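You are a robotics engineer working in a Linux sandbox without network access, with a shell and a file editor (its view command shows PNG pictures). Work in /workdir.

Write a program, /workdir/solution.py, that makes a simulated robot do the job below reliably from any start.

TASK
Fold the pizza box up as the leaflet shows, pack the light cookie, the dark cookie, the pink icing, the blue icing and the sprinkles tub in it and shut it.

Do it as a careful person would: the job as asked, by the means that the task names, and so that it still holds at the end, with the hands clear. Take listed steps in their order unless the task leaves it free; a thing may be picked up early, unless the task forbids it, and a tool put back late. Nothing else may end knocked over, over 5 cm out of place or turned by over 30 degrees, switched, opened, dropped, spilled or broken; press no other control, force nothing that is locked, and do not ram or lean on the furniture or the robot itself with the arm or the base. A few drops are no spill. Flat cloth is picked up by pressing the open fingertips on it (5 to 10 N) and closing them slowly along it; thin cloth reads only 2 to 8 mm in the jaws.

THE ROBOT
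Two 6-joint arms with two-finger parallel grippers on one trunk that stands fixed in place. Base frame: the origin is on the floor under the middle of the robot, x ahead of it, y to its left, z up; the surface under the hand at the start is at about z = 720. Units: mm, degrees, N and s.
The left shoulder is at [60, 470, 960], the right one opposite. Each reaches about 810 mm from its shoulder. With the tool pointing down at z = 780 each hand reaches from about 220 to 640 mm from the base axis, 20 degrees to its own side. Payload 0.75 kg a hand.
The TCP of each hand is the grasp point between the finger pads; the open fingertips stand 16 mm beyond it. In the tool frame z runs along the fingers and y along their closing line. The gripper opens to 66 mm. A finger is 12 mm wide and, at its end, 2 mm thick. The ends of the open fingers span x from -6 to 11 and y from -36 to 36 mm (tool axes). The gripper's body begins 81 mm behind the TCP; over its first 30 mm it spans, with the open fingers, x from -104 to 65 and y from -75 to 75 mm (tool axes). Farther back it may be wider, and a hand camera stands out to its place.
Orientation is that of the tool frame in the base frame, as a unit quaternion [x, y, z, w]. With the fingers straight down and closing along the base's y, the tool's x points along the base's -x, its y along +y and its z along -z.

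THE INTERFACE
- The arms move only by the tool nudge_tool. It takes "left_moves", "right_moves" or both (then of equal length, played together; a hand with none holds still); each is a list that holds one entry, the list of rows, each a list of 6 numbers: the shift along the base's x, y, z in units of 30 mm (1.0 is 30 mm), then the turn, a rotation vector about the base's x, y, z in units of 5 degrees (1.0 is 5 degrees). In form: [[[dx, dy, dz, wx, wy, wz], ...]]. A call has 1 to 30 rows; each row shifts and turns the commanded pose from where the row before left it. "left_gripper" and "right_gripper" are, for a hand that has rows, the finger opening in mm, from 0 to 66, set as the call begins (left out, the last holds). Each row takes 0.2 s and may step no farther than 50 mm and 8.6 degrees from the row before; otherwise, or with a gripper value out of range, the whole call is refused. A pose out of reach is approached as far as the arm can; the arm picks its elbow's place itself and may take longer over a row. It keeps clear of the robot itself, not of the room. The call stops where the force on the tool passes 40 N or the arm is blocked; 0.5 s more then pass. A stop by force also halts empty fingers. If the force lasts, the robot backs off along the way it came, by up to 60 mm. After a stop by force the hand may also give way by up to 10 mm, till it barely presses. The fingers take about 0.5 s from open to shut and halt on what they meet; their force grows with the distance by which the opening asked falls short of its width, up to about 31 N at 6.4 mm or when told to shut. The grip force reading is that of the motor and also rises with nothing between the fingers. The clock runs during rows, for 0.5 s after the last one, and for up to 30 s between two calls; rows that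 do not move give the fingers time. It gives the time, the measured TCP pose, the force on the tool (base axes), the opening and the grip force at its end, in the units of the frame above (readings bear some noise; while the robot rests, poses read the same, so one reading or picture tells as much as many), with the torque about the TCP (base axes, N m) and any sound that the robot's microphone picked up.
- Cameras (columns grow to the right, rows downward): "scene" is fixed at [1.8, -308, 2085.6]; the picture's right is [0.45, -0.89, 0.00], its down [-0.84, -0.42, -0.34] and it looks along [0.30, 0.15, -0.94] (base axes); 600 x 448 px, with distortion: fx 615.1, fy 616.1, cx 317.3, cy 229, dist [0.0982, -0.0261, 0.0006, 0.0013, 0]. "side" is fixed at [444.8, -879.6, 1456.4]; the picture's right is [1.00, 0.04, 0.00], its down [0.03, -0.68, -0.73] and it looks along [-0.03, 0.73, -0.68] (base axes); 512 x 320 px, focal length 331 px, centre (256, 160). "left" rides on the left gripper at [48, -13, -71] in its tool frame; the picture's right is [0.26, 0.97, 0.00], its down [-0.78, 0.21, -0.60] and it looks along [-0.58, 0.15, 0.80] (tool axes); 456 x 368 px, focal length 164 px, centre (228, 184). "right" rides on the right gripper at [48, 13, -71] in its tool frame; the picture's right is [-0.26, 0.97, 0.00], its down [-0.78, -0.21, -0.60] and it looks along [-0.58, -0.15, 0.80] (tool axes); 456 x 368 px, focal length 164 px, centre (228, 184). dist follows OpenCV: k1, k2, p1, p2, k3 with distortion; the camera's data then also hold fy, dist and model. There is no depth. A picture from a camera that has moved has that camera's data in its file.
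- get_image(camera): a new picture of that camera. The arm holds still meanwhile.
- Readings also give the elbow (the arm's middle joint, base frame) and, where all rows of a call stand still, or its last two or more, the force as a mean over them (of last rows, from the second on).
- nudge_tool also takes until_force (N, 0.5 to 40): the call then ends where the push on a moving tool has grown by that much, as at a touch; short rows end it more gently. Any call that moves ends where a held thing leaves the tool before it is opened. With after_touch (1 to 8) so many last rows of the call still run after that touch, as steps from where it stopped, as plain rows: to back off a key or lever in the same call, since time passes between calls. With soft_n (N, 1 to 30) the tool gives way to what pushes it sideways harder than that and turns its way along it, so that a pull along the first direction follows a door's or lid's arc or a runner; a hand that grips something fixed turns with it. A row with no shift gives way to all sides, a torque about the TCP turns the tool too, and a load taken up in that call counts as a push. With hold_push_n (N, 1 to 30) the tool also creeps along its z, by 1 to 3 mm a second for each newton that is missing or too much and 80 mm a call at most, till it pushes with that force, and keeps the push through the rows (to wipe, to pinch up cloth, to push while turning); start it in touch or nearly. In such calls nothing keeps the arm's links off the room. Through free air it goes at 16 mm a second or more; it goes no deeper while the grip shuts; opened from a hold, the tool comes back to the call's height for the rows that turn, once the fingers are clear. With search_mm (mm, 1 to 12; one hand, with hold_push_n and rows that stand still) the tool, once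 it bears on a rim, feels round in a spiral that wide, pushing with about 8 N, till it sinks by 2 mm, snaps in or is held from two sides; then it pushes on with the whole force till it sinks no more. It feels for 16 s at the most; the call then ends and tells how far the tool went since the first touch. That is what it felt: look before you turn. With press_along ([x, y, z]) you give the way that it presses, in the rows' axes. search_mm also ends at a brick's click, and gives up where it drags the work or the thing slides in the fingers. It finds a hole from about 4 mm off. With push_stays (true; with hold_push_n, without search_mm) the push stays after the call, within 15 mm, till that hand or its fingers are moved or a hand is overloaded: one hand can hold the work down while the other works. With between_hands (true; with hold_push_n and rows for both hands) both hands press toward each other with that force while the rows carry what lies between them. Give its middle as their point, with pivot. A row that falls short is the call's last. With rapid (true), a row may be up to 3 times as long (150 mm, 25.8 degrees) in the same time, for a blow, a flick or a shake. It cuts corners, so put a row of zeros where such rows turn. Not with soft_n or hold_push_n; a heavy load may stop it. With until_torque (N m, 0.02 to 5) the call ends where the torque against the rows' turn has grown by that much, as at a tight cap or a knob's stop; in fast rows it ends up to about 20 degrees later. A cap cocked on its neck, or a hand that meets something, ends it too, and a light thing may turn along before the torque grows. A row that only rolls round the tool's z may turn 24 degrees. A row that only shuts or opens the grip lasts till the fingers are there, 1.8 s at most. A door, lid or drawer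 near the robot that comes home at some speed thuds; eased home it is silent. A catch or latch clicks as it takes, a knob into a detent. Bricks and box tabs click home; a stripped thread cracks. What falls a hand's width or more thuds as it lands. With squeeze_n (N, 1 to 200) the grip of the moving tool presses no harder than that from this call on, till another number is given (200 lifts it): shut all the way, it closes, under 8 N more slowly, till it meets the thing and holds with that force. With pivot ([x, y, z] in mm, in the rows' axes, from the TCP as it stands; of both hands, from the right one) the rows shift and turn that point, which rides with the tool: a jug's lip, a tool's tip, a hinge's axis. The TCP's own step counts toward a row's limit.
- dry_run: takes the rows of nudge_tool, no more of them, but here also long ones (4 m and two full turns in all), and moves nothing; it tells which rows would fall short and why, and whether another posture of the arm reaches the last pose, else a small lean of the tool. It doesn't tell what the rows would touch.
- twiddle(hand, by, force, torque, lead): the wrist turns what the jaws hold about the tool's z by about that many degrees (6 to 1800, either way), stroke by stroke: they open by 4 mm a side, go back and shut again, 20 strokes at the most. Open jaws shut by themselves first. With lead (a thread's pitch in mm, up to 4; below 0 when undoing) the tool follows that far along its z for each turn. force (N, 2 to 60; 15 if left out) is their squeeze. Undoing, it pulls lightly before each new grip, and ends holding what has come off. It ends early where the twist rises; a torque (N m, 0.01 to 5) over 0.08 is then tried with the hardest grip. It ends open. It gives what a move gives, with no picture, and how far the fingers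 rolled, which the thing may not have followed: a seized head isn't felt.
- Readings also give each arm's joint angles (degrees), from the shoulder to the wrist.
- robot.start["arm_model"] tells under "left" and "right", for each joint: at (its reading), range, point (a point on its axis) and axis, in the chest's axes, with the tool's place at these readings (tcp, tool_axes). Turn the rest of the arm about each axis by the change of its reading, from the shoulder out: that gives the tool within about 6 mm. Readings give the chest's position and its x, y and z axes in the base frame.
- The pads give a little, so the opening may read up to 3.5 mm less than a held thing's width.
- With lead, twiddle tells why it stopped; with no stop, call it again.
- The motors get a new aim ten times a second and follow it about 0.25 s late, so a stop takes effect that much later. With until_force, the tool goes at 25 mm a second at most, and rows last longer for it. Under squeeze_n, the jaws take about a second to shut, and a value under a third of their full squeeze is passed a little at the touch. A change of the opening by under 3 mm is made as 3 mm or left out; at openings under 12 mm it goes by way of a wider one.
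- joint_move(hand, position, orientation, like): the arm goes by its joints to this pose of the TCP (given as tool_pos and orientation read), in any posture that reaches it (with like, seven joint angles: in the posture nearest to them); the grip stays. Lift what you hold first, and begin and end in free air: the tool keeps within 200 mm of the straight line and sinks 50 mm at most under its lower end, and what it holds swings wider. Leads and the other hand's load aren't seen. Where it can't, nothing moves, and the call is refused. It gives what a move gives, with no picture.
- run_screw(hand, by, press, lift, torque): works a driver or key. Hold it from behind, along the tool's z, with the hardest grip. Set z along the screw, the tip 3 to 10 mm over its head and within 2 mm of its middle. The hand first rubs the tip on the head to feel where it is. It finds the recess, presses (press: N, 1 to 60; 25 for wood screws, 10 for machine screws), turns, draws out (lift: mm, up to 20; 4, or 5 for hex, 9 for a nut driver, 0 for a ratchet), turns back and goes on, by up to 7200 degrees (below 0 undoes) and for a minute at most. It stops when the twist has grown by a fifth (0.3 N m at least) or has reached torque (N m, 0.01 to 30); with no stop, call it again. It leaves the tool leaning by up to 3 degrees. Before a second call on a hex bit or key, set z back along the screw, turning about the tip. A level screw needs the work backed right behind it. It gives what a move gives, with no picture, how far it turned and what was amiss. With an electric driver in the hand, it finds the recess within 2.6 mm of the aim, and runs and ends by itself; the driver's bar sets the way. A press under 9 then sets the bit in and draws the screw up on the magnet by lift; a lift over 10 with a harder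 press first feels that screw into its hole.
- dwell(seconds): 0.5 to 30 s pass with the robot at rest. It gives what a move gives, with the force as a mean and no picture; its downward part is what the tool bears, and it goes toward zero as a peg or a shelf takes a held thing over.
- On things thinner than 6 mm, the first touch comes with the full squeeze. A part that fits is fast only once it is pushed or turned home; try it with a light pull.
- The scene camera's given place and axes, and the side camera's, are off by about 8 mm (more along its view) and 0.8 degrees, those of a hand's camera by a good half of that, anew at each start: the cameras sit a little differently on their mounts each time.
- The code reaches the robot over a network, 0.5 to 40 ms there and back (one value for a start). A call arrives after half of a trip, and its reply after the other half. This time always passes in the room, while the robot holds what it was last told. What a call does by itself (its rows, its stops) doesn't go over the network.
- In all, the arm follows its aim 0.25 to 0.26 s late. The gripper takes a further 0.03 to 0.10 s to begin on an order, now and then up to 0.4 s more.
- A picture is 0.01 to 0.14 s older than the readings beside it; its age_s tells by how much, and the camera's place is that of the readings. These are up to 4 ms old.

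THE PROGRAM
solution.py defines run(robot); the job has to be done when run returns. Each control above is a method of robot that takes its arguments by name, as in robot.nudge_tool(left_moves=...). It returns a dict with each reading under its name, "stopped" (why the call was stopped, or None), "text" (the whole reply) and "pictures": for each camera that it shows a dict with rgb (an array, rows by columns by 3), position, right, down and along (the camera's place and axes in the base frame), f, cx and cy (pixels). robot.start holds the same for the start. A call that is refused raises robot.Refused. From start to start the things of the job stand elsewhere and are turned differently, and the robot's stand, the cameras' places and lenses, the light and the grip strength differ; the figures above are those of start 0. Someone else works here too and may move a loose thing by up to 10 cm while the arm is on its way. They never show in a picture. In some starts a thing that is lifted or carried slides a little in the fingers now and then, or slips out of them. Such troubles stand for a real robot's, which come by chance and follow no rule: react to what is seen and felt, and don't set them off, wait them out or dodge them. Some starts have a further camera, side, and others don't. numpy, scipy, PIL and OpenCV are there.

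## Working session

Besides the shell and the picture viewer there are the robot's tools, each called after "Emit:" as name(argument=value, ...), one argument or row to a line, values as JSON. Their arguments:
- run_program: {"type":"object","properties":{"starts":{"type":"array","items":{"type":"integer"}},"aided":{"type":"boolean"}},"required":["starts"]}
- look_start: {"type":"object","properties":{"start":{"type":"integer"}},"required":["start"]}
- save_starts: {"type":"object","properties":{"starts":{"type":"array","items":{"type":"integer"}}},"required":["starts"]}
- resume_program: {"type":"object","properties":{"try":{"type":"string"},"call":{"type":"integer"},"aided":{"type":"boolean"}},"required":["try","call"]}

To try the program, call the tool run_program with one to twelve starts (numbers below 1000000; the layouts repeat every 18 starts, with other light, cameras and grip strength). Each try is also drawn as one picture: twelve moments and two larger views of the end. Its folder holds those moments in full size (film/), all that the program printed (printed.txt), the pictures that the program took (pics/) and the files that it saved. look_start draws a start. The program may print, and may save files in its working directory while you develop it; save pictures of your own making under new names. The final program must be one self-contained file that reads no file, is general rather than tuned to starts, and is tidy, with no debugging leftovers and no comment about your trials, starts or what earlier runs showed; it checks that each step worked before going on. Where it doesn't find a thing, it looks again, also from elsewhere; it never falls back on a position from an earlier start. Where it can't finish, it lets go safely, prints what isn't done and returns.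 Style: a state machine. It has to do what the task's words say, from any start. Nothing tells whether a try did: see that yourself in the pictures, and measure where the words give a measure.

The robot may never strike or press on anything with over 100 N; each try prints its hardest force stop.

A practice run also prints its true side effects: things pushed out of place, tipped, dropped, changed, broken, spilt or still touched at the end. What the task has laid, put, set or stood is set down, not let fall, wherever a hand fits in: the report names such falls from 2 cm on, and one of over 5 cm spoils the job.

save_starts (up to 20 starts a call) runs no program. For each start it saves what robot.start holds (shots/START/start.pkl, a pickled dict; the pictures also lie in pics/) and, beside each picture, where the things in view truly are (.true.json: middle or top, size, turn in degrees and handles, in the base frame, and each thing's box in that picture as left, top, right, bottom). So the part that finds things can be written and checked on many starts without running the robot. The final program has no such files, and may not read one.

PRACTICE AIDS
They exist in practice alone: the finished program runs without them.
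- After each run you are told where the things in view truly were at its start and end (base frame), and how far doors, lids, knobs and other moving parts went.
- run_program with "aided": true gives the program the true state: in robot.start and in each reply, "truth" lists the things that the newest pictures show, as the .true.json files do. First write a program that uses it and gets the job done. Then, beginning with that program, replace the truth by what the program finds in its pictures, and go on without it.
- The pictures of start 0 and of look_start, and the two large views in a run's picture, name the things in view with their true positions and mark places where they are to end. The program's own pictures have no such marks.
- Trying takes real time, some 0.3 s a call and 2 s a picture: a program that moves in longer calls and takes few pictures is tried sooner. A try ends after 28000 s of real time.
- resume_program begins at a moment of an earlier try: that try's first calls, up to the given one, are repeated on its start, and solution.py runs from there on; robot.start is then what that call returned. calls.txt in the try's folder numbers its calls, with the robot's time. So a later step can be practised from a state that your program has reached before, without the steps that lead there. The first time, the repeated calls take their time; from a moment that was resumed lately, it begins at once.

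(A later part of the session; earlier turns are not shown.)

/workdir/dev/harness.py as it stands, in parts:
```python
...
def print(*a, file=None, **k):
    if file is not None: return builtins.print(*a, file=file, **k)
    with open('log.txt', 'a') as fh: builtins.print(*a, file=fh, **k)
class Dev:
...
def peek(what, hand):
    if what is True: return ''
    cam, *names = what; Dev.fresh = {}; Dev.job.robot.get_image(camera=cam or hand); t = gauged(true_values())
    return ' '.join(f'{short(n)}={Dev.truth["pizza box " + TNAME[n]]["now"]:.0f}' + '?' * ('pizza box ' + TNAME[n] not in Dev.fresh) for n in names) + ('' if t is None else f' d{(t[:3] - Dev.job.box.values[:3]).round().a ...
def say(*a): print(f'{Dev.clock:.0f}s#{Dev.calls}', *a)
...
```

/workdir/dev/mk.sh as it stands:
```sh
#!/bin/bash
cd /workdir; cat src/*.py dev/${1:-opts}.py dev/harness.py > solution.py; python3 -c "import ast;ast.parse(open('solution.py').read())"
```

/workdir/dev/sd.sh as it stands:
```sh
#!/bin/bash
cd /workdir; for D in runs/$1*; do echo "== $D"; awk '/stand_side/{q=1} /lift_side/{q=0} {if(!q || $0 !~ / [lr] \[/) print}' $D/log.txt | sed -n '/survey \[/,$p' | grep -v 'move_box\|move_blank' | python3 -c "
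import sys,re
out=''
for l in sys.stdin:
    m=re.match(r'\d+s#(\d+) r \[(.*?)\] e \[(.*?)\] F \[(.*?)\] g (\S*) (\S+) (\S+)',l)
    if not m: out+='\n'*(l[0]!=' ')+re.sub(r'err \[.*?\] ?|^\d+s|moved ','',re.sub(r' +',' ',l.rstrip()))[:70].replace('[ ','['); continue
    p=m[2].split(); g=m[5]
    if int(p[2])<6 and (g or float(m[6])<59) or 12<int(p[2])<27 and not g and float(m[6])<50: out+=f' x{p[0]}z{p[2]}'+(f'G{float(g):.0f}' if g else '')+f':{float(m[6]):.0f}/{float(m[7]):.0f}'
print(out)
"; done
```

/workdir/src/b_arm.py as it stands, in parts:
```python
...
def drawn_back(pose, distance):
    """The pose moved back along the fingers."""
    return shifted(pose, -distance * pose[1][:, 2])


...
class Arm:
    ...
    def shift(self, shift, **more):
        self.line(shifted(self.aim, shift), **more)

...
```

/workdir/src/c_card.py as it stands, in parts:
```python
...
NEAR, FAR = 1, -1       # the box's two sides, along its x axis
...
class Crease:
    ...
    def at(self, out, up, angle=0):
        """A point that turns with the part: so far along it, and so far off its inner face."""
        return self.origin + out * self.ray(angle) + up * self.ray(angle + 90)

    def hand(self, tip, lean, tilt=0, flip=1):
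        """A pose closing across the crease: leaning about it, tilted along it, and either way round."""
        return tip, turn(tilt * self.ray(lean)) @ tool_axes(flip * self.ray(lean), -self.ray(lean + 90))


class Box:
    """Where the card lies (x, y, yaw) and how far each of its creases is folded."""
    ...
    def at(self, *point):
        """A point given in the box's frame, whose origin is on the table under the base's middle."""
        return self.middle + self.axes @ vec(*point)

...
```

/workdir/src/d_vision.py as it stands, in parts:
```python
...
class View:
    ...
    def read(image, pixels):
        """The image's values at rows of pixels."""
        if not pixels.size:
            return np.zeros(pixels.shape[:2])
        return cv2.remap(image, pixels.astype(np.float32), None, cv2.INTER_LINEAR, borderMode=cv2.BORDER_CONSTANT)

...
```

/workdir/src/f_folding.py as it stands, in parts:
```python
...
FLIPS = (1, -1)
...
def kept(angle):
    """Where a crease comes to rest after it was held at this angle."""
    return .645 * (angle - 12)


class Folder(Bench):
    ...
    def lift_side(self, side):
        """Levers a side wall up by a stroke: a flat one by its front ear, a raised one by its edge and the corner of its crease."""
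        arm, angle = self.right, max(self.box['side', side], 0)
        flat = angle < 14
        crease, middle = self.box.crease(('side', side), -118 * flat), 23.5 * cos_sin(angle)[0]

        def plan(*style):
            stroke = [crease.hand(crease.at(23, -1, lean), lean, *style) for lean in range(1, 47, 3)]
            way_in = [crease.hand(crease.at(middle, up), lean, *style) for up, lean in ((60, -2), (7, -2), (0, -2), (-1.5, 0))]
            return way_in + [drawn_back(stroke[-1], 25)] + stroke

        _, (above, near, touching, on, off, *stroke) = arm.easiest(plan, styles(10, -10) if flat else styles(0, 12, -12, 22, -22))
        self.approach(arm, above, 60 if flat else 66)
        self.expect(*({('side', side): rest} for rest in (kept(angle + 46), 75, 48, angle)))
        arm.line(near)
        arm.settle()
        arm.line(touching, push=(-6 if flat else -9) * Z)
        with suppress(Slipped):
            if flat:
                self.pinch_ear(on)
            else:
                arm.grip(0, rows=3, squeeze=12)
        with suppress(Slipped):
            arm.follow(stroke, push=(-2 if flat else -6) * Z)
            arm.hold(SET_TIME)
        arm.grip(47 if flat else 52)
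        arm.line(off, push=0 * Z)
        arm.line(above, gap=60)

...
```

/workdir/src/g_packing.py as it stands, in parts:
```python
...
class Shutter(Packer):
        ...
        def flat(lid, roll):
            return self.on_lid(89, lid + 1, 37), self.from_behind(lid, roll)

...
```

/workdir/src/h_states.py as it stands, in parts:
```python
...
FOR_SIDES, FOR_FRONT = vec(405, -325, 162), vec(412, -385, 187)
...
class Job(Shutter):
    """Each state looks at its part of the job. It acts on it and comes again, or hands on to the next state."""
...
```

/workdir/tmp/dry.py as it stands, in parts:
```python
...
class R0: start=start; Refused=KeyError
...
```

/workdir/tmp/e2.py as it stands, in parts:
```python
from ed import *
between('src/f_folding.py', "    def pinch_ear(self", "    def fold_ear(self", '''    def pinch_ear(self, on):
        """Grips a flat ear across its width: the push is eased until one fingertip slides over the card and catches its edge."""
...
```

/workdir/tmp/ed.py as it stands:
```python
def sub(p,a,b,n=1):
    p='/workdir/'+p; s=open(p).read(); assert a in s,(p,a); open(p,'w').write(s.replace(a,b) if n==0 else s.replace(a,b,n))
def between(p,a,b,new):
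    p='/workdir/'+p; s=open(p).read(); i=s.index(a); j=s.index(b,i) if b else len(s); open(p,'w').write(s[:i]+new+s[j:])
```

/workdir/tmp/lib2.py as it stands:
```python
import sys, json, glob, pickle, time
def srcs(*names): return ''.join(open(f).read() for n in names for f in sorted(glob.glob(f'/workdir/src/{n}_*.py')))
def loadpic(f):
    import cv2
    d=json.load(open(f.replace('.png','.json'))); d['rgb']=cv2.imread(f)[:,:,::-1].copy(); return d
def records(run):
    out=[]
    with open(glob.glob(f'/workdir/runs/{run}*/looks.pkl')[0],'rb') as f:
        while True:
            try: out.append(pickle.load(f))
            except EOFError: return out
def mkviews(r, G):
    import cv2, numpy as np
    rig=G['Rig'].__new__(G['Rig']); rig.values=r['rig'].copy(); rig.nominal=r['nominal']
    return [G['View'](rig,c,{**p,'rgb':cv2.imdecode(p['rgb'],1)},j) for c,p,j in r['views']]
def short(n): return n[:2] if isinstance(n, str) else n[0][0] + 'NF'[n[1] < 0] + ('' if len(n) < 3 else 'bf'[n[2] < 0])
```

```bash
cd /workdir/tmp && python3 - <<'EOF'
from ed import *
sub('src/f_folding.py', "for rest in (kept(angle + 46), 75, 48, angle)))", "for rest in (kept(angle + 46) if angle < 30 else 75, 75, 48, angle)))")
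EOF
python3 dry.py; cat > ff.py <<'EOF'
from dry import *
J=W['job']=Job(R0); arm=J.right
for place in (FOR_SIDES,FOR_SIDES+(-20,0,0),FOR_SIDES+(20,0,0),FOR_SIDES+(0,0,10),FOR_SIDES+(0,0,-10)):
  J.box=Box.flat(*place)
  for side in (NEAR,FAR):
    o=[]
    for along in (0,-30,-60):
        crease=J.box.crease(('side',side),along)
        def plan(*style):
            stroke = [crease.hand(crease.at(23, -1, lean), lean, *style) for lean in range(1, 47, 3)]
            way_in = [crease.hand(crease.at(20, up), lean, *style) for up, lean in ((60, -2), (7, -2), (0, -2), (-1.5, 0))]
            return way_in + [drawn_back(stroke[-1], 25)] + stroke
        o.append([round(max(min(map(arm.margin,plan(t,f))) for f in FLIPS)) for t in (0,12,-12,22,-22)])
    print(place,side,o)
EOF
python3 ff.py
```

```text
15 -106 lift_s[1] m8 z17 x510; lift_s[1] m2 z12 x489; lift_s[1] m3 z12 x489; move_b[405, -331] m11 z90 x407; stand_[1] m12 z-0 x555; lift_s[-1] m6 z18 x638; lift_s[-1] m19 z16 x613; lift_s[-1] m20 z16 x610; stand_[-1] m19 z-2 x616; move_b[412, -385] m29 z90 x596; fold_e[1, -1] m15 z94 x478; fold_e[-1, -1] m24 z95 x585; fold_e[1, 1] m15 z94 x499; fold_e[-1, 1] m28 z95 x615; tip_ov[-1] m19 z9 x469; raise_[] m13 z1 x504; roll_f[] m23 z28 x547; lock_f[] m25 z81 x531; level_[] m31 z99 x529; tip_ov[1] m21 z7 x523; move_b[365, -231] m29 z90 x596; fold_w[-1] m10 z17 x553; move_b[405, -227] m21 z90 x588; fold_w[1] m12 z12 x534; move_b[402, -223] m21 z90 x588; fold_f[] m5 z17 x590; packR t14 m11 z55 x529; packR t0 m16 z70 x529; packR t26 m11 z37 x556; packR t14 m16 z55 x529; packR t26 m9 z37 x563; shut_l[] m9 z-8 x549; press_[] m31 z99 x523; -> done 448 {('stand_side', 'U', '1'): 1, ('fold_flap', 'U', ''): 1}
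[ 405. -325.  162.] 1 [[11, 18, -2, 17, 3], [14, 18, 0, 14, 1], [18, 15, 3, 10, -1]]
[ 405. -325.  162.] -1 [[9, -7, 19, -8, 14], [12, -5, 16, -8, 11], [15, -2, 13, -7, 6]]
[ 385. -325.  162.] 1 [[4, 8, -4, 10, -2], [9, 12, -2, 15, 1], [13, 17, 0, 13, -1]]
[ 385. -325.  162.] -1 [[8, -8, 22, -8, 17], [11, -5, 19, -8, 14], [14, -2, 16, -7, 10]]
[ 425. -325.  162.] 1 [[13, 18, 0, 15, 3], [16, 16, 2, 11, 1], [18, 13, 5, 8, 0]]
[ 425. -325.  162.] -1 [[10, -7, 16, -9, 11], [13, -4, 13, -8, 7], [15, -1, 9, -8, 1]]
[ 405. -325.  172.] 1 [[9, 12, 0, 13, 6], [12, 14, 1, 15, 5], [14, 16, 2, 12, 4]]
[ 405. -325.  172.] -1 [[4, -11, 19, 2, 14], [7, -9, 16, -5, 11], [10, -6, 13, -9, 7]]
[ 405. -325.  152.] 1 [[14, 20, -3, 17, -1], [18, 18, 1, 13, -3], [19, 14, 4, 9, -5]]
[ 405. -325.  152.] -1 [[13, -3, 20, -6, 15], [16, -1, 17, -8, 11], [19, 3, 13, -10, 6]]
```

```bash
cd /workdir && dev/mk.sh sv
```

```text
(no output)
```

Emit:
run_program(
  starts=[124,113,119,108],
  aided=true,
)

```text
start 124: the program ran to its end; ended at 527 s after 341 calls; force stops 1, the hardest at 40 N; side effects: none; picture: runs/094_start124/film.png
truly, at the start (base frame, mm): pizza box middle [308.0, -262.0, 721.0], turned 158.0 degrees; light cookie middle [281.0, 150.0, 732.0], turned -94.0 degrees; pizza box inside top [307.0, -264.0, 723.0], turned 158.0 degrees; dark cookie middle [288.0, 73.0, 732.0], turned -74.0 degrees; pink icing middle [368.0, 144.0, 735.0], turned -94.0 degrees; blue icing middle [372.0, 67.0, 735.0], turned -94.0 degrees; sprinkles tub middle [448.0, 100.0, 735.0], turned -94.0 degrees; teal party tray middle [360.0, 106.0, 725.0], turned -94.0 degrees; pizza box front wall middle [352.0, -150.0, 721.0], turned to -0.0 degrees (shut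 90.0, open 0.0); pizza box wall top middle [362.0, -125.0, 721.0], turned to -0.0 degrees (shut 90.0, open 0.0); pizza box left front ear middle [460.0, -191.0, 721.0], turned to -0.0 degrees (shut 90.0, open 0.0); pizza box inner wall middle [372.0, -100.0, 721.0], turned to -0.0 degrees (shut 90.0, open 0.0); pizza box left side middle [415.0, -305.0, 721.0], turned to 0.0 degrees (shut 90.0, open 0.0); pizza box right front ear middle [245.0, -106.0, 721.0], turned to -0.0 degrees (shut 90.0, open 0.0); pizza box right side middle [200.0, -220.0, 721.0], turned to 0.0 degrees (shut 90.0, open 0.0); pizza box back wall middle [263.0, -375.0, 721.0], turned to -0.0 degrees (shut 90.0, open 0.0)
truly, at the end (base frame, mm): pizza box middle [418.0, -322.0, 722.0], turned 162.0 degrees; light cookie middle [281.0, 150.0, 732.0], turned -94.0 degrees; pizza box inside top [417.0, -324.0, 723.0], turned 162.0 degrees; dark cookie middle [288.0, 73.0, 732.0], turned -74.0 degrees; pink icing middle [368.0, 144.0, 735.0], turned -94.0 degrees; blue icing middle [372.0, 67.0, 735.0], turned -94.0 degrees; sprinkles tub middle [448.0, 100.0, 735.0], turned -94.0 degrees; pizza box lid flap middle [310.0, -653.0, 722.0], turned to 0.3 degrees (shut 90.0, open 0.0); pizza box left lid wing middle [444.0, -583.0, 722.0], turned to 0.4 degrees (shut 90.0, open 0.0); pizza box lid middle [345.0, -547.0, 721.0], turned to 0.1 degrees (shut 90.0, open 0.0); pizza box left back ear middle [473.0, -466.0, 745.0], turned to -7.3 degrees (shut 90.0, open 0.0); pizza box right lid wing middle [243.0, -517.0, 722.0], turned to 0.5 degrees (shut 90.0, open 0.0); pizza box back wall middle [381.0, -437.0, 722.0], turned to 0.1 degrees (shut 90.0, open 0.0); teal party tray middle [360.0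, 106.0, 725.0], turned -94.0 degrees; pizza box right back ear middle [289.0, -407.0, 745.0], turned to -6.7 degrees (shut 90.0, open 0.0); lighting board middle [535.0, 615.0, 767.0], turned -180.0 degrees
truly, parts that move: pizza box front wall turns from 90 (shut) to 0 (open) degrees: -0 at the start, -3.7 to -0 on the way, -1 at the end; pizza box wall top turns from 90 (shut) to 0 (open) degrees: -0 at the start, -0 to 1.5 on the way, 0.6 at the end; pizza box left front ear turns from 90 (shut) to 0 (open) degrees: -0 at the start, -19.2 to 1.3 on the way, -7 at the end; pizza box inner wall turns from 90 (shut) to 0 (open) degrees: -0 at the start, -0 to 1.3 on the way, 0.7 at the end; pizza box left side turns from 90 (shut) to 0 (open) degrees: 0 at the start, -0.3 to 144.6 on the way, 85.9 at the end; pizza box right front ear turns from 90 (shut) to 0 (open) degrees: -0 at the start, -17.8 to 1 on the way, -6.3 at the end; pizza box right side turns from 90 (shut) to 0 (open) degrees: 0 at the start, 0 to 143.9 on the way, 85.6 at the end; pizza box back wall turns from 90 (shut) to 0 (open) degrees: -0 at the start, -1 to 4.8 on the way, 0.1 at the end

start 113: the program ran to its end; ended at 542 s after 354 calls; force stops 0; side effects: none; picture: runs/094_start113/film.png
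truly, at the start (base frame, mm): pizza box middle [317.0, -239.0, 721.0], turned -147.0 degrees; light cookie middle [415.0, 145.0, 732.0], turned -109.0 degrees; pizza box inside top [318.0, -241.0, 723.0], turned -147.0 degrees; dark cookie middle [402.0, 70.0, 732.0], turned -89.0 degrees; pink icing middle [497.0, 118.0, 735.0], turned -109.0 degrees; blue icing middle [483.0, 43.0, 735.0], turned -109.0 degrees; sprinkles tub middle [564.0, 55.0, 735.0], turned -109.0 degrees; pizza box left side middle [414.0, -177.0, 721.0], turned to 0.0 degrees (shut 90.0, open 0.0); pizza box back wall middle [382.0, -341.0, 721.0], turned to -0.0 degrees (shut 90.0, open 0.0); pizza box front wall middle [252.0, -138.0, 721.0], turned to -0.0 degrees (shut 90.0, open 0.0); pizza box left back ear middle [479.0, -279.0, 721.0], turned to 0.0 degrees (shut 90.0, open 0.0); pizza box left front ear middle [348.0, -74.0, 721.0], turned to -0.0 degrees (shut 90.0, open 0.0); pizza box wall top middle [237.0, -114.0, 721.0], turned to -0.0 degrees (shut 90.0, open 0.0); pizza box right side middle [219.0, -302.0, 721.0], turned to 0.0 degrees (shut 90.0, open 0.0); pizza box inner wall middle [223.0, -92.0, 721.0], turned to 0.0 degrees (shut 90.0, open 0.0); pizza box right back ear middle [284.0, -403.0, 721.0], turned to 0.0 degrees (shut 90.0, open 0.0)
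truly, at the end (base frame, mm): pizza box middle [393.0, -319.0, 722.0], turned 160.0 degrees; light cookie middle [415.0, 145.0, 732.0], turned -109.0 degrees; pizza box inside top [392.0, -320.0, 723.0], turned 160.0 degrees; dark cookie middle [402.0, 70.0, 732.0], turned -89.0 degrees; pink icing middle [497.0, 118.0, 735.0], turned -109.0 degrees; blue icing middle [483.0, 43.0, 735.0], turned -109.0 degrees; sprinkles tub middle [564.0, 55.0, 735.0], turned -109.0 degrees; pizza box left lid wing middle [409.0, -580.0, 722.0], turned to 0.2 degrees (shut 90.0, open 0.0); pizza box lid flap middle [273.0, -645.0, 722.0], turned to 0.2 degrees (shut 90.0, open 0.0); pizza box lid middle [311.0, -541.0, 721.0], turned to 0.0 degrees (shut 90.0, open 0.0); pizza box left back ear middle [442.0, -465.0, 745.0], turned to -8.1 degrees (shut 90.0, open 0.0); pizza box back wall middle [351.0, -432.0, 722.0], turned to -0.1 degrees (shut 90.0, open 0.0); pizza box right lid wing middle [211.0, -507.0, 722.0], turned to 0.9 degrees (shut 90.0, open 0.0); pizza box right back ear middle [260.0, -398.0, 745.0], turned to -8.2 degrees (shut 90.0, open 0.0); lighting board middle [535.0, 615.0, 767.0], turned -180.0 degrees; teal party tray middle [480.0, 83.0, 725.0], turned -109.0 degrees
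truly, parts that move: pizza box left side turns from 90 (shut) to 0 (open) degrees: 0 at the start, 0 to 145 on the way, 86.2 at the end; pizza box back wall turns from 90 (shut) to 0 (open) degrees: -0 at the start, -0.7 to 3 on the way, -0.1 at the end; pizza box front wall turns from 90 (shut) to 0 (open) degrees: -0 at the start, -4.7 to 0.8 on the way, 0.8 at the end; pizza box left back ear turns from 90 (shut) to 0 (open) degrees: 0 at the start, -20.6 to 1.4 on the way, -8.1 at the end; pizza box left front ear turns from 90 (shut) to 0 (open) degrees: -0 at the start, -20.2 to 0.8 on the way, -7.8 at the end; pizza box wall top turns from 90 (shut) to 0 (open) degrees: -0 at the start, -0 to 2.4 on the way, 0.5 at the end; pizza box right side turns from 90 (shut) to 0 (open) degrees: 0 at the start, 0 to 144.8 on the way, 85.7 at the end; pizza box inner wall turns from 90 (shut) to 0 (open) degrees: 0 at the start, 0 to 0.7 on the way, 0.2 at the end

start 119: the program ran to its end; ended at 488 s after 299 calls; force stops 0; side effects: none; picture: runs/094_start119/film.png
truly, at the start (base frame, mm): pizza box middle [306.0, -295.0, 721.0], turned 175.0 degrees; light cookie middle [283.0, 93.0, 732.0], turned -90.0 degrees; pizza box inside top [306.0, -297.0, 723.0], turned 175.0 degrees; dark cookie middle [295.0, 17.0, 732.0], turned -70.0 degrees; pink icing middle [370.0, 93.0, 735.0], turned -90.0 degrees; blue icing middle [380.0, 17.0, 735.0], turned -90.0 degrees; sprinkles tub middle [453.0, 55.0, 735.0], turned -90.0 degrees; teal party tray middle [365.0, 55.0, 725.0], turned -90.0 degrees; pizza box inner wall middle [322.0, -121.0, 721.0], turned to 0.0 degrees (shut 90.0, open 0.0); pizza box left side middle [422.0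, -306.0, 721.0], turned to 0.0 degrees (shut 90.0, open 0.0); pizza box wall top middle [320.0, -148.0, 721.0], turned to -0.0 degrees (shut 90.0, open 0.0); pizza box left back ear middle [411.0, -425.0, 721.0], turned to 0.0 degrees (shut 90.0, open 0.0); pizza box back wall middle [296.0, -416.0, 721.0], turned to -0.0 degrees (shut 90.0, open 0.0); pizza box front wall middle [317.0, -175.0, 721.0], turned to -0.0 degrees (shut 90.0, open 0.0); pizza box left front ear middle [432.0, -184.0, 721.0], turned to -0.0 degrees (shut 90.0, open 0.0); pizza box right front ear middle [202.0, -163.0, 721.0], turned to -0.0 degrees (shut 90.0, open 0.0)
truly, at the end (base frame, mm): pizza box middle [402.0, -316.0, 722.0], turned 163.0 degrees; light cookie middle [283.0, 93.0, 732.0], turned -90.0 degrees; pizza box inside top [401.0, -318.0, 723.0], turned 163.0 degrees; dark cookie middle [295.0, 17.0, 732.0], turned -70.0 degrees; pink icing middle [370.0, 93.0, 735.0], turned -90.0 degrees; blue icing middle [380.0, 17.0, 735.0], turned -90.0 degrees; sprinkles tub middle [453.0, 55.0, 735.0], turned -90.0 degrees; pizza box left lid wing middle [432.0, -576.0, 722.0], turned to 0.3 degrees (shut 90.0, open 0.0); pizza box lid flap middle [299.0, -648.0, 722.0], turned to 0.2 degrees (shut 90.0, open 0.0); pizza box lid middle [332.0, -542.0, 721.0], turned to 0.1 degrees (shut 90.0, open 0.0); pizza box left back ear middle [459.0, -459.0, 745.0], turned to -7.6 degrees (shut 90.0, open 0.0); pizza box right lid wing middle [230.0, -513.0, 722.0], turned to 0.9 degrees (shut 90.0, open 0.0); pizza box back wall middle [366.0, -431.0, 722.0], turned to -0.1 degrees (shut 90.0, open 0.0); lighting board middle [535.0, 565.0, 767.0], turned -180.0 degrees; pizza box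 right back ear middle [274.0, -402.0, 745.0], turned to -8.7 degrees (shut 90.0, open 0.0); teal party tray middle [365.0, 55.0, 725.0], turned -90.0 degrees
truly, parts that move: pizza box inner wall turns from 90 (shut) to 0 (open) degrees: 0 at the start, 0 to 0.5 on the way, -0 at the end; pizza box left side turns from 90 (shut) to 0 (open) degrees: 0 at the start, 0 to 144.7 on the way, 86.1 at the end; pizza box wall top turns from 90 (shut) to 0 (open) degrees: -0 at the start, -0 to 1.9 on the way, 0.2 at the end; pizza box left back ear turns from 90 (shut) to 0 (open) degrees: 0 at the start, -20 to 1.3 on the way, -7.6 at the end; pizza box back wall turns from 90 (shut) to 0 (open) degrees: -0 at the start, -0.9 to 3.1 on the way, -0.1 at the end; pizza box front wall turns from 90 (shut) to 0 (open) degrees: -0 at the start, -4.2 to 0.8 on the way, 0.5 at the end; pizza box left front ear turns from 90 (shut) to 0 (open) degrees: -0 at the start, -19.6 to 1.4 on the way, -7.4 at the end; pizza box right front ear turns from 90 (shut) to 0 (open) degrees: -0 at the start, -20.4 to 0.1 on the way, -8.4 at the end

start 108: the program ran to its end; ended at 525 s after 347 calls; force stops 1, the hardest at 40 N; side effects: none; picture: runs/094_start108/film.png
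truly, at the start (base frame, mm): pizza box middle [364.0, -161.0, 721.0], turned 161.0 degrees; light cookie middle [333.0, 193.0, 732.0], turned -90.0 degrees; pizza box inside top [363.0, -163.0, 723.0], turned 161.0 degrees; dark cookie middle [345.0, 117.0, 732.0], turned -70.0 degrees; pink icing middle [420.0, 193.0, 735.0], turned -90.0 degrees; blue icing middle [430.0, 117.0, 735.0], turned -90.0 degrees; sprinkles tub middle [503.0, 155.0, 735.0], turned -90.0 degrees; teal party tray middle [415.0, 155.0, 725.0], turned -90.0 degrees; pizza box inner wall middle [420.0, 4.0, 721.0], turned to 0.0 degrees (shut 90.0, open 0.0); pizza box right side middle [255.0, -124.0, 721.0], turned to 0.0 degrees (shut 90.0, open 0.0); pizza box front wall middle [403.0, -47.0, 721.0], turned to -0.0 degrees (shut 90.0, open 0.0); pizza box right front ear middle [294.0, -8.0, 721.0], turned to -0.0 degrees (shut 90.0, open 0.0); pizza box wall top middle [412.0, -21.0, 721.0], turned to -0.0 degrees (shut 90.0, open 0.0); pizza box back wall middle [325.0, -276.0, 721.0], turned to -0.0 degrees (shut 90.0, open 0.0); pizza box right back ear middle [216.0, -238.0, 721.0], turned to 0.0 degrees (shut 90.0, open 0.0); pizza box left side middle [474.0, -199.0, 721.0], turned to 0.0 degrees (shut 90.0, open 0.0)
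truly, at the end (base frame, mm): pizza box middle [394.0, -320.0, 722.0], turned 159.0 degrees; light cookie middle [333.0, 193.0, 732.0], turned -90.0 degrees; pizza box inside top [393.0, -321.0, 723.0], turned 159.0 degrees; dark cookie middle [345.0, 117.0, 732.0], turned -70.0 degrees; pink icing middle [420.0, 193.0, 735.0], turned -90.0 degrees; blue icing middle [430.0, 117.0, 735.0], turned -90.0 degrees; sprinkles tub middle [503.0, 155.0, 735.0], turned -90.0 degrees; pizza box left lid wing middle [405.0, -581.0, 722.0], turned to 0.4 degrees (shut 90.0, open 0.0); pizza box lid flap middle [267.0, -643.0, 722.0], turned to 0.0 degrees (shut 90.0, open 0.0); pizza box lid middle [308.0, -540.0, 721.0], turned to 0.1 degrees (shut 90.0, open 0.0); pizza box left back ear middle [440.0, -467.0, 745.0], turned to -7.7 degrees (shut 90.0, open 0.0); teal party tray middle [415.0, 155.0, 725.0], turned -90.0 degrees; pizza box back wall middle [350.0, -432.0, 722.0], turned to -0.1 degrees (shut 90.0, open 0.0); pizza box right lid wing middle [208.0, -504.0, 722.0], turned to 0.7 degrees (shut 90.0, open 0.0); pizza box right back ear middle [259.0, -395.0, 745.0], turned to -10.4 degrees (shut 90.0, open 0.0); pizza box left side middle [481.0, -354.0, 746.0], turned to 86.1 degrees (shut 90.0, open 0.0)
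truly, parts that move: pizza box inner wall turns from 90 (shut) to 0 (open) degrees: 0 at the start, 0 to 0.8 on the way, 0 at the end; pizza box right side turns from 90 (shut) to 0 (open) degrees: 0 at the start, 0 to 146 on the way, 87 at the end; pizza box front wall turns from 90 (shut) to 0 (open) degrees: -0 at the start, -4.4 to 0.7 on the way, 0.7 at the end; pizza box right front ear turns from 90 (shut) to 0 (open) degrees: -0 at the start, -23.2 to 0.3 on the way, -10.1 at the end; pizza box wall top turns from 90 (shut) to 0 (open) degrees: -0 at the start, -0 to 1.7 on the way, 0.2 at the end; pizza box back wall turns from 90 (shut) to 0 (open) degrees: -0 at the start, -0.8 to 2.9 on the way, -0.1 at the end; pizza box right back ear turns from 90 (shut) to 0 (open) degrees: 0 at the start, -23.6 to 0.4 on the way, -10.4 at the end; pizza box left side turns from 90 (shut) to 0 (open) degrees: 0 at the start, 0 to 144.8 on the way, 86.1 at the end
```

```bash
cd /workdir && dev/sd.sh 094
```

```text
== runs/094_start108

#83 survey [365.4 -159.6 161.9] [1.4 1.8 0.6] longer 1.5 [4 3 0]  [-14 84 -4]  [-1 7 0] 
#105 lift_side 1 x114z2G34:42/11 x115z2:42/11 x115z2G0:41/28 x109z19:41/27 [-25 -32 -25] sN=24(-3) [25 -16 -17]  [4 -1 -12]  [18 -6 -10] 
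#158 lift_side 1 x112z3G0:44/9 x106z21:35/10 [22 -6 0] sN=45(-2) [12 -5 -6] 
#190 lift_side 1 x101z4G0:3/13 x107z18:13/14 [20 -5 0] sN=67(-2)
#212 stand_side 1 [-5 2 -1] sN=86(-1) eNf=-8(+1) eNb=-8(+1)
#231 lift_side -1 x-120z3G34:42/10 x-118z3:42/10 x-117z3G0:41/27 x-108z19:41/27 [-31 23 -6] sF=24(-1)
#255 lift_side -1 x-117z5G0:40/10 x-108z22:35/10
#266 STOP 1 (right hand): the force on the tool passed its limit at 40
sides: the right hand was stopped [-27 29 0] sF=44(+2) [-1 0 -1] 
#287 lift_side -1 x-109z4G0:3/11 x-108z15:13/15 [-12 8 -1] sF=75(+1)
#309 stand_side 1 [3 -1 -1] sN=87(-1) eNf=-10(+1) eNb=-10(+1)
#328 stand_side -1 [3 1 0] sF=86(-0) eFf=-7(+1) eFb=-8(-0)
#347 end done cpu 46
== runs/094_start113

#85 survey [313.8 -240. 212.5] [-3.2 -0.6 -0.1] longer -1.3 [1 0 0]  [-105 40 37]  [-13 17 24]  [-41 11 18]  [1 0 12] 
#127 lift_side 1 x114z4G34:46/10 x114z4:46/10 x114z4:45/10 x114z4:44/9 x115z3:42/9 x114z2:42/9 x114z2G0:41/33 x108z20:41/33 [34 21 11] sN=23(+1) [3 9 12]  [-17 7 9] 
#175 lift_side 1 x111z5G0:51/10 x106z21:38/9 [20 7 0] sN=42(+2)
#197 lift_side 1 x100z5G0:30/6 x108z15:2/14 [6 5 0] sN=77(+1)
#219 stand_side 1 [0 0 0] sN=86(+1) eNf=-8(+1) eNb=-8(+2)
#238 lift_side -1 x-120z2G34:42/9 x-117z2:42/10 x-117z3G0:41/32 x-110z19:41/32 [-16 -7 0] sF=25(-3)
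#262 lift_side -1 x-120z4G0:40/10 x-109z21:36/10 [-21 7 0] sF=44(+0)
#284 stand_side 1 [-2 0 0] 
#294 stand_side 1 [3 -2 -1] sN=86(+1) eNf=-8(+1) eNb=-8(+2)
#313 lift_side -1 x-109z4G0:15/6 x-107z16:8/14 [-20 8 -1] sF=71(-1)
#335 stand_side -1 [3 -2 -1] sF=86(-1) eFf=-8(+1) eFb=-8(-1)
#354 end done cpu 47
== runs/094_start119

#85 survey [301. -297. 174.9] [-5.4 -1.6 0. ] longer -1.2 [2 2 0]  [-16 12 1] 
#97 lift_side 1 x114z3G34:47/10 x114z3:47/9 x115z2:42/9 x115z2:42/10 x115z2G0:41/31 x107z18:41/31 [13 2 0] sN=24(-2)
#122 lift_side 1 x109z4G0:50/10 x104z20:38/10 [18 2 0] sN=42(-0)
#144 lift_side 1 x100z4G0:18/7 x107z17:9/15 [18 0 1] sN=70(+0)
#166 stand_side 1 [-3 5 1] sN=86(+0) eNf=-6(+1) eNb=-7(+1)
#185 lift_side -1 x-117z2G34:42/10 x-115z2:42/10 x-115z2G0:41/32 x-108z19:41/32 [-33 4 -1] sF=24(-0)
#209 lift_side -1 x-117z4G0:40/9 x-107z20:37/10 [-20 9 0] sF=43(+1) [1 2 1] 
#241 lift_side -1 x-108z3G0:20/5 x-108z16:4/14 [-14 7 0] sF=73(+0)
#261 stand_side 1 [5 2 1] sN=86(+0) eNf=-8(+1) eNb=-9(+2)
#280 stand_side -1 [3 -1 1] sF=86(-1) eFf=-7(+2) eFb=-8(-2) wF=0(+4)
#299 end done cpu 43
== runs/094_start124

#83 survey [305.3 -265.7 158.6] [-2.5 -3.3 0.1] longer 1.5 [2 2 0]  [-5 3 -7] 
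#95 lift_side 1 x118z2G34:42/11 x118z1:42/12 x118z2G0:42/22 x109z19:41/22 [-20 -40 -29] sN=23(-3) [-29 5 -25]  [30 -11 -17]  [-5 2 -11] 
#149 lift_side 1 x108z3G0:52/10 x105z21:36/10 [22 -6 0] sN=44(-2)
#171 lift_side 1 x105z4G0:3/12 x106z18:17/13
#183 STOP 1 (right hand): the force on the tool passed its limit at 40
sides: the right hand was stopped [22 -21 5] sN=65(-1) [2 -7 1] 
#204 stand_side 1 [-8 2 0] sN=85(-0) eNf=-6(+1) eNb=-6(+1)
#223 lift_side -1 x-116z3G34:50/11 x-116z3:50/11 x-117z4:42/11 x-115z2:42/11 x-114z2G0:41/22 x-109z20:41/22 [-10 6 0] sF=24(-1)
#249 lift_side -1 x-116z4G0:40/10 x-109z21:35/10 [-20 9 0] sF=44(+1)
#271 lift_side -1 x-107z4G0:3/23 x-109z18:14/14 [-18 9 -1] sF=66(+1) [1 4 0] 
#303 stand_side 1 [3 -2 0] sN=86(-0) eNf=-6(+1) eNb=-7(+1)
#322 stand_side -1 [6 -4 0] sF=86(-1) eFf=-7(+1) eFb=-7(-0)
#341 end done cpu 46
```

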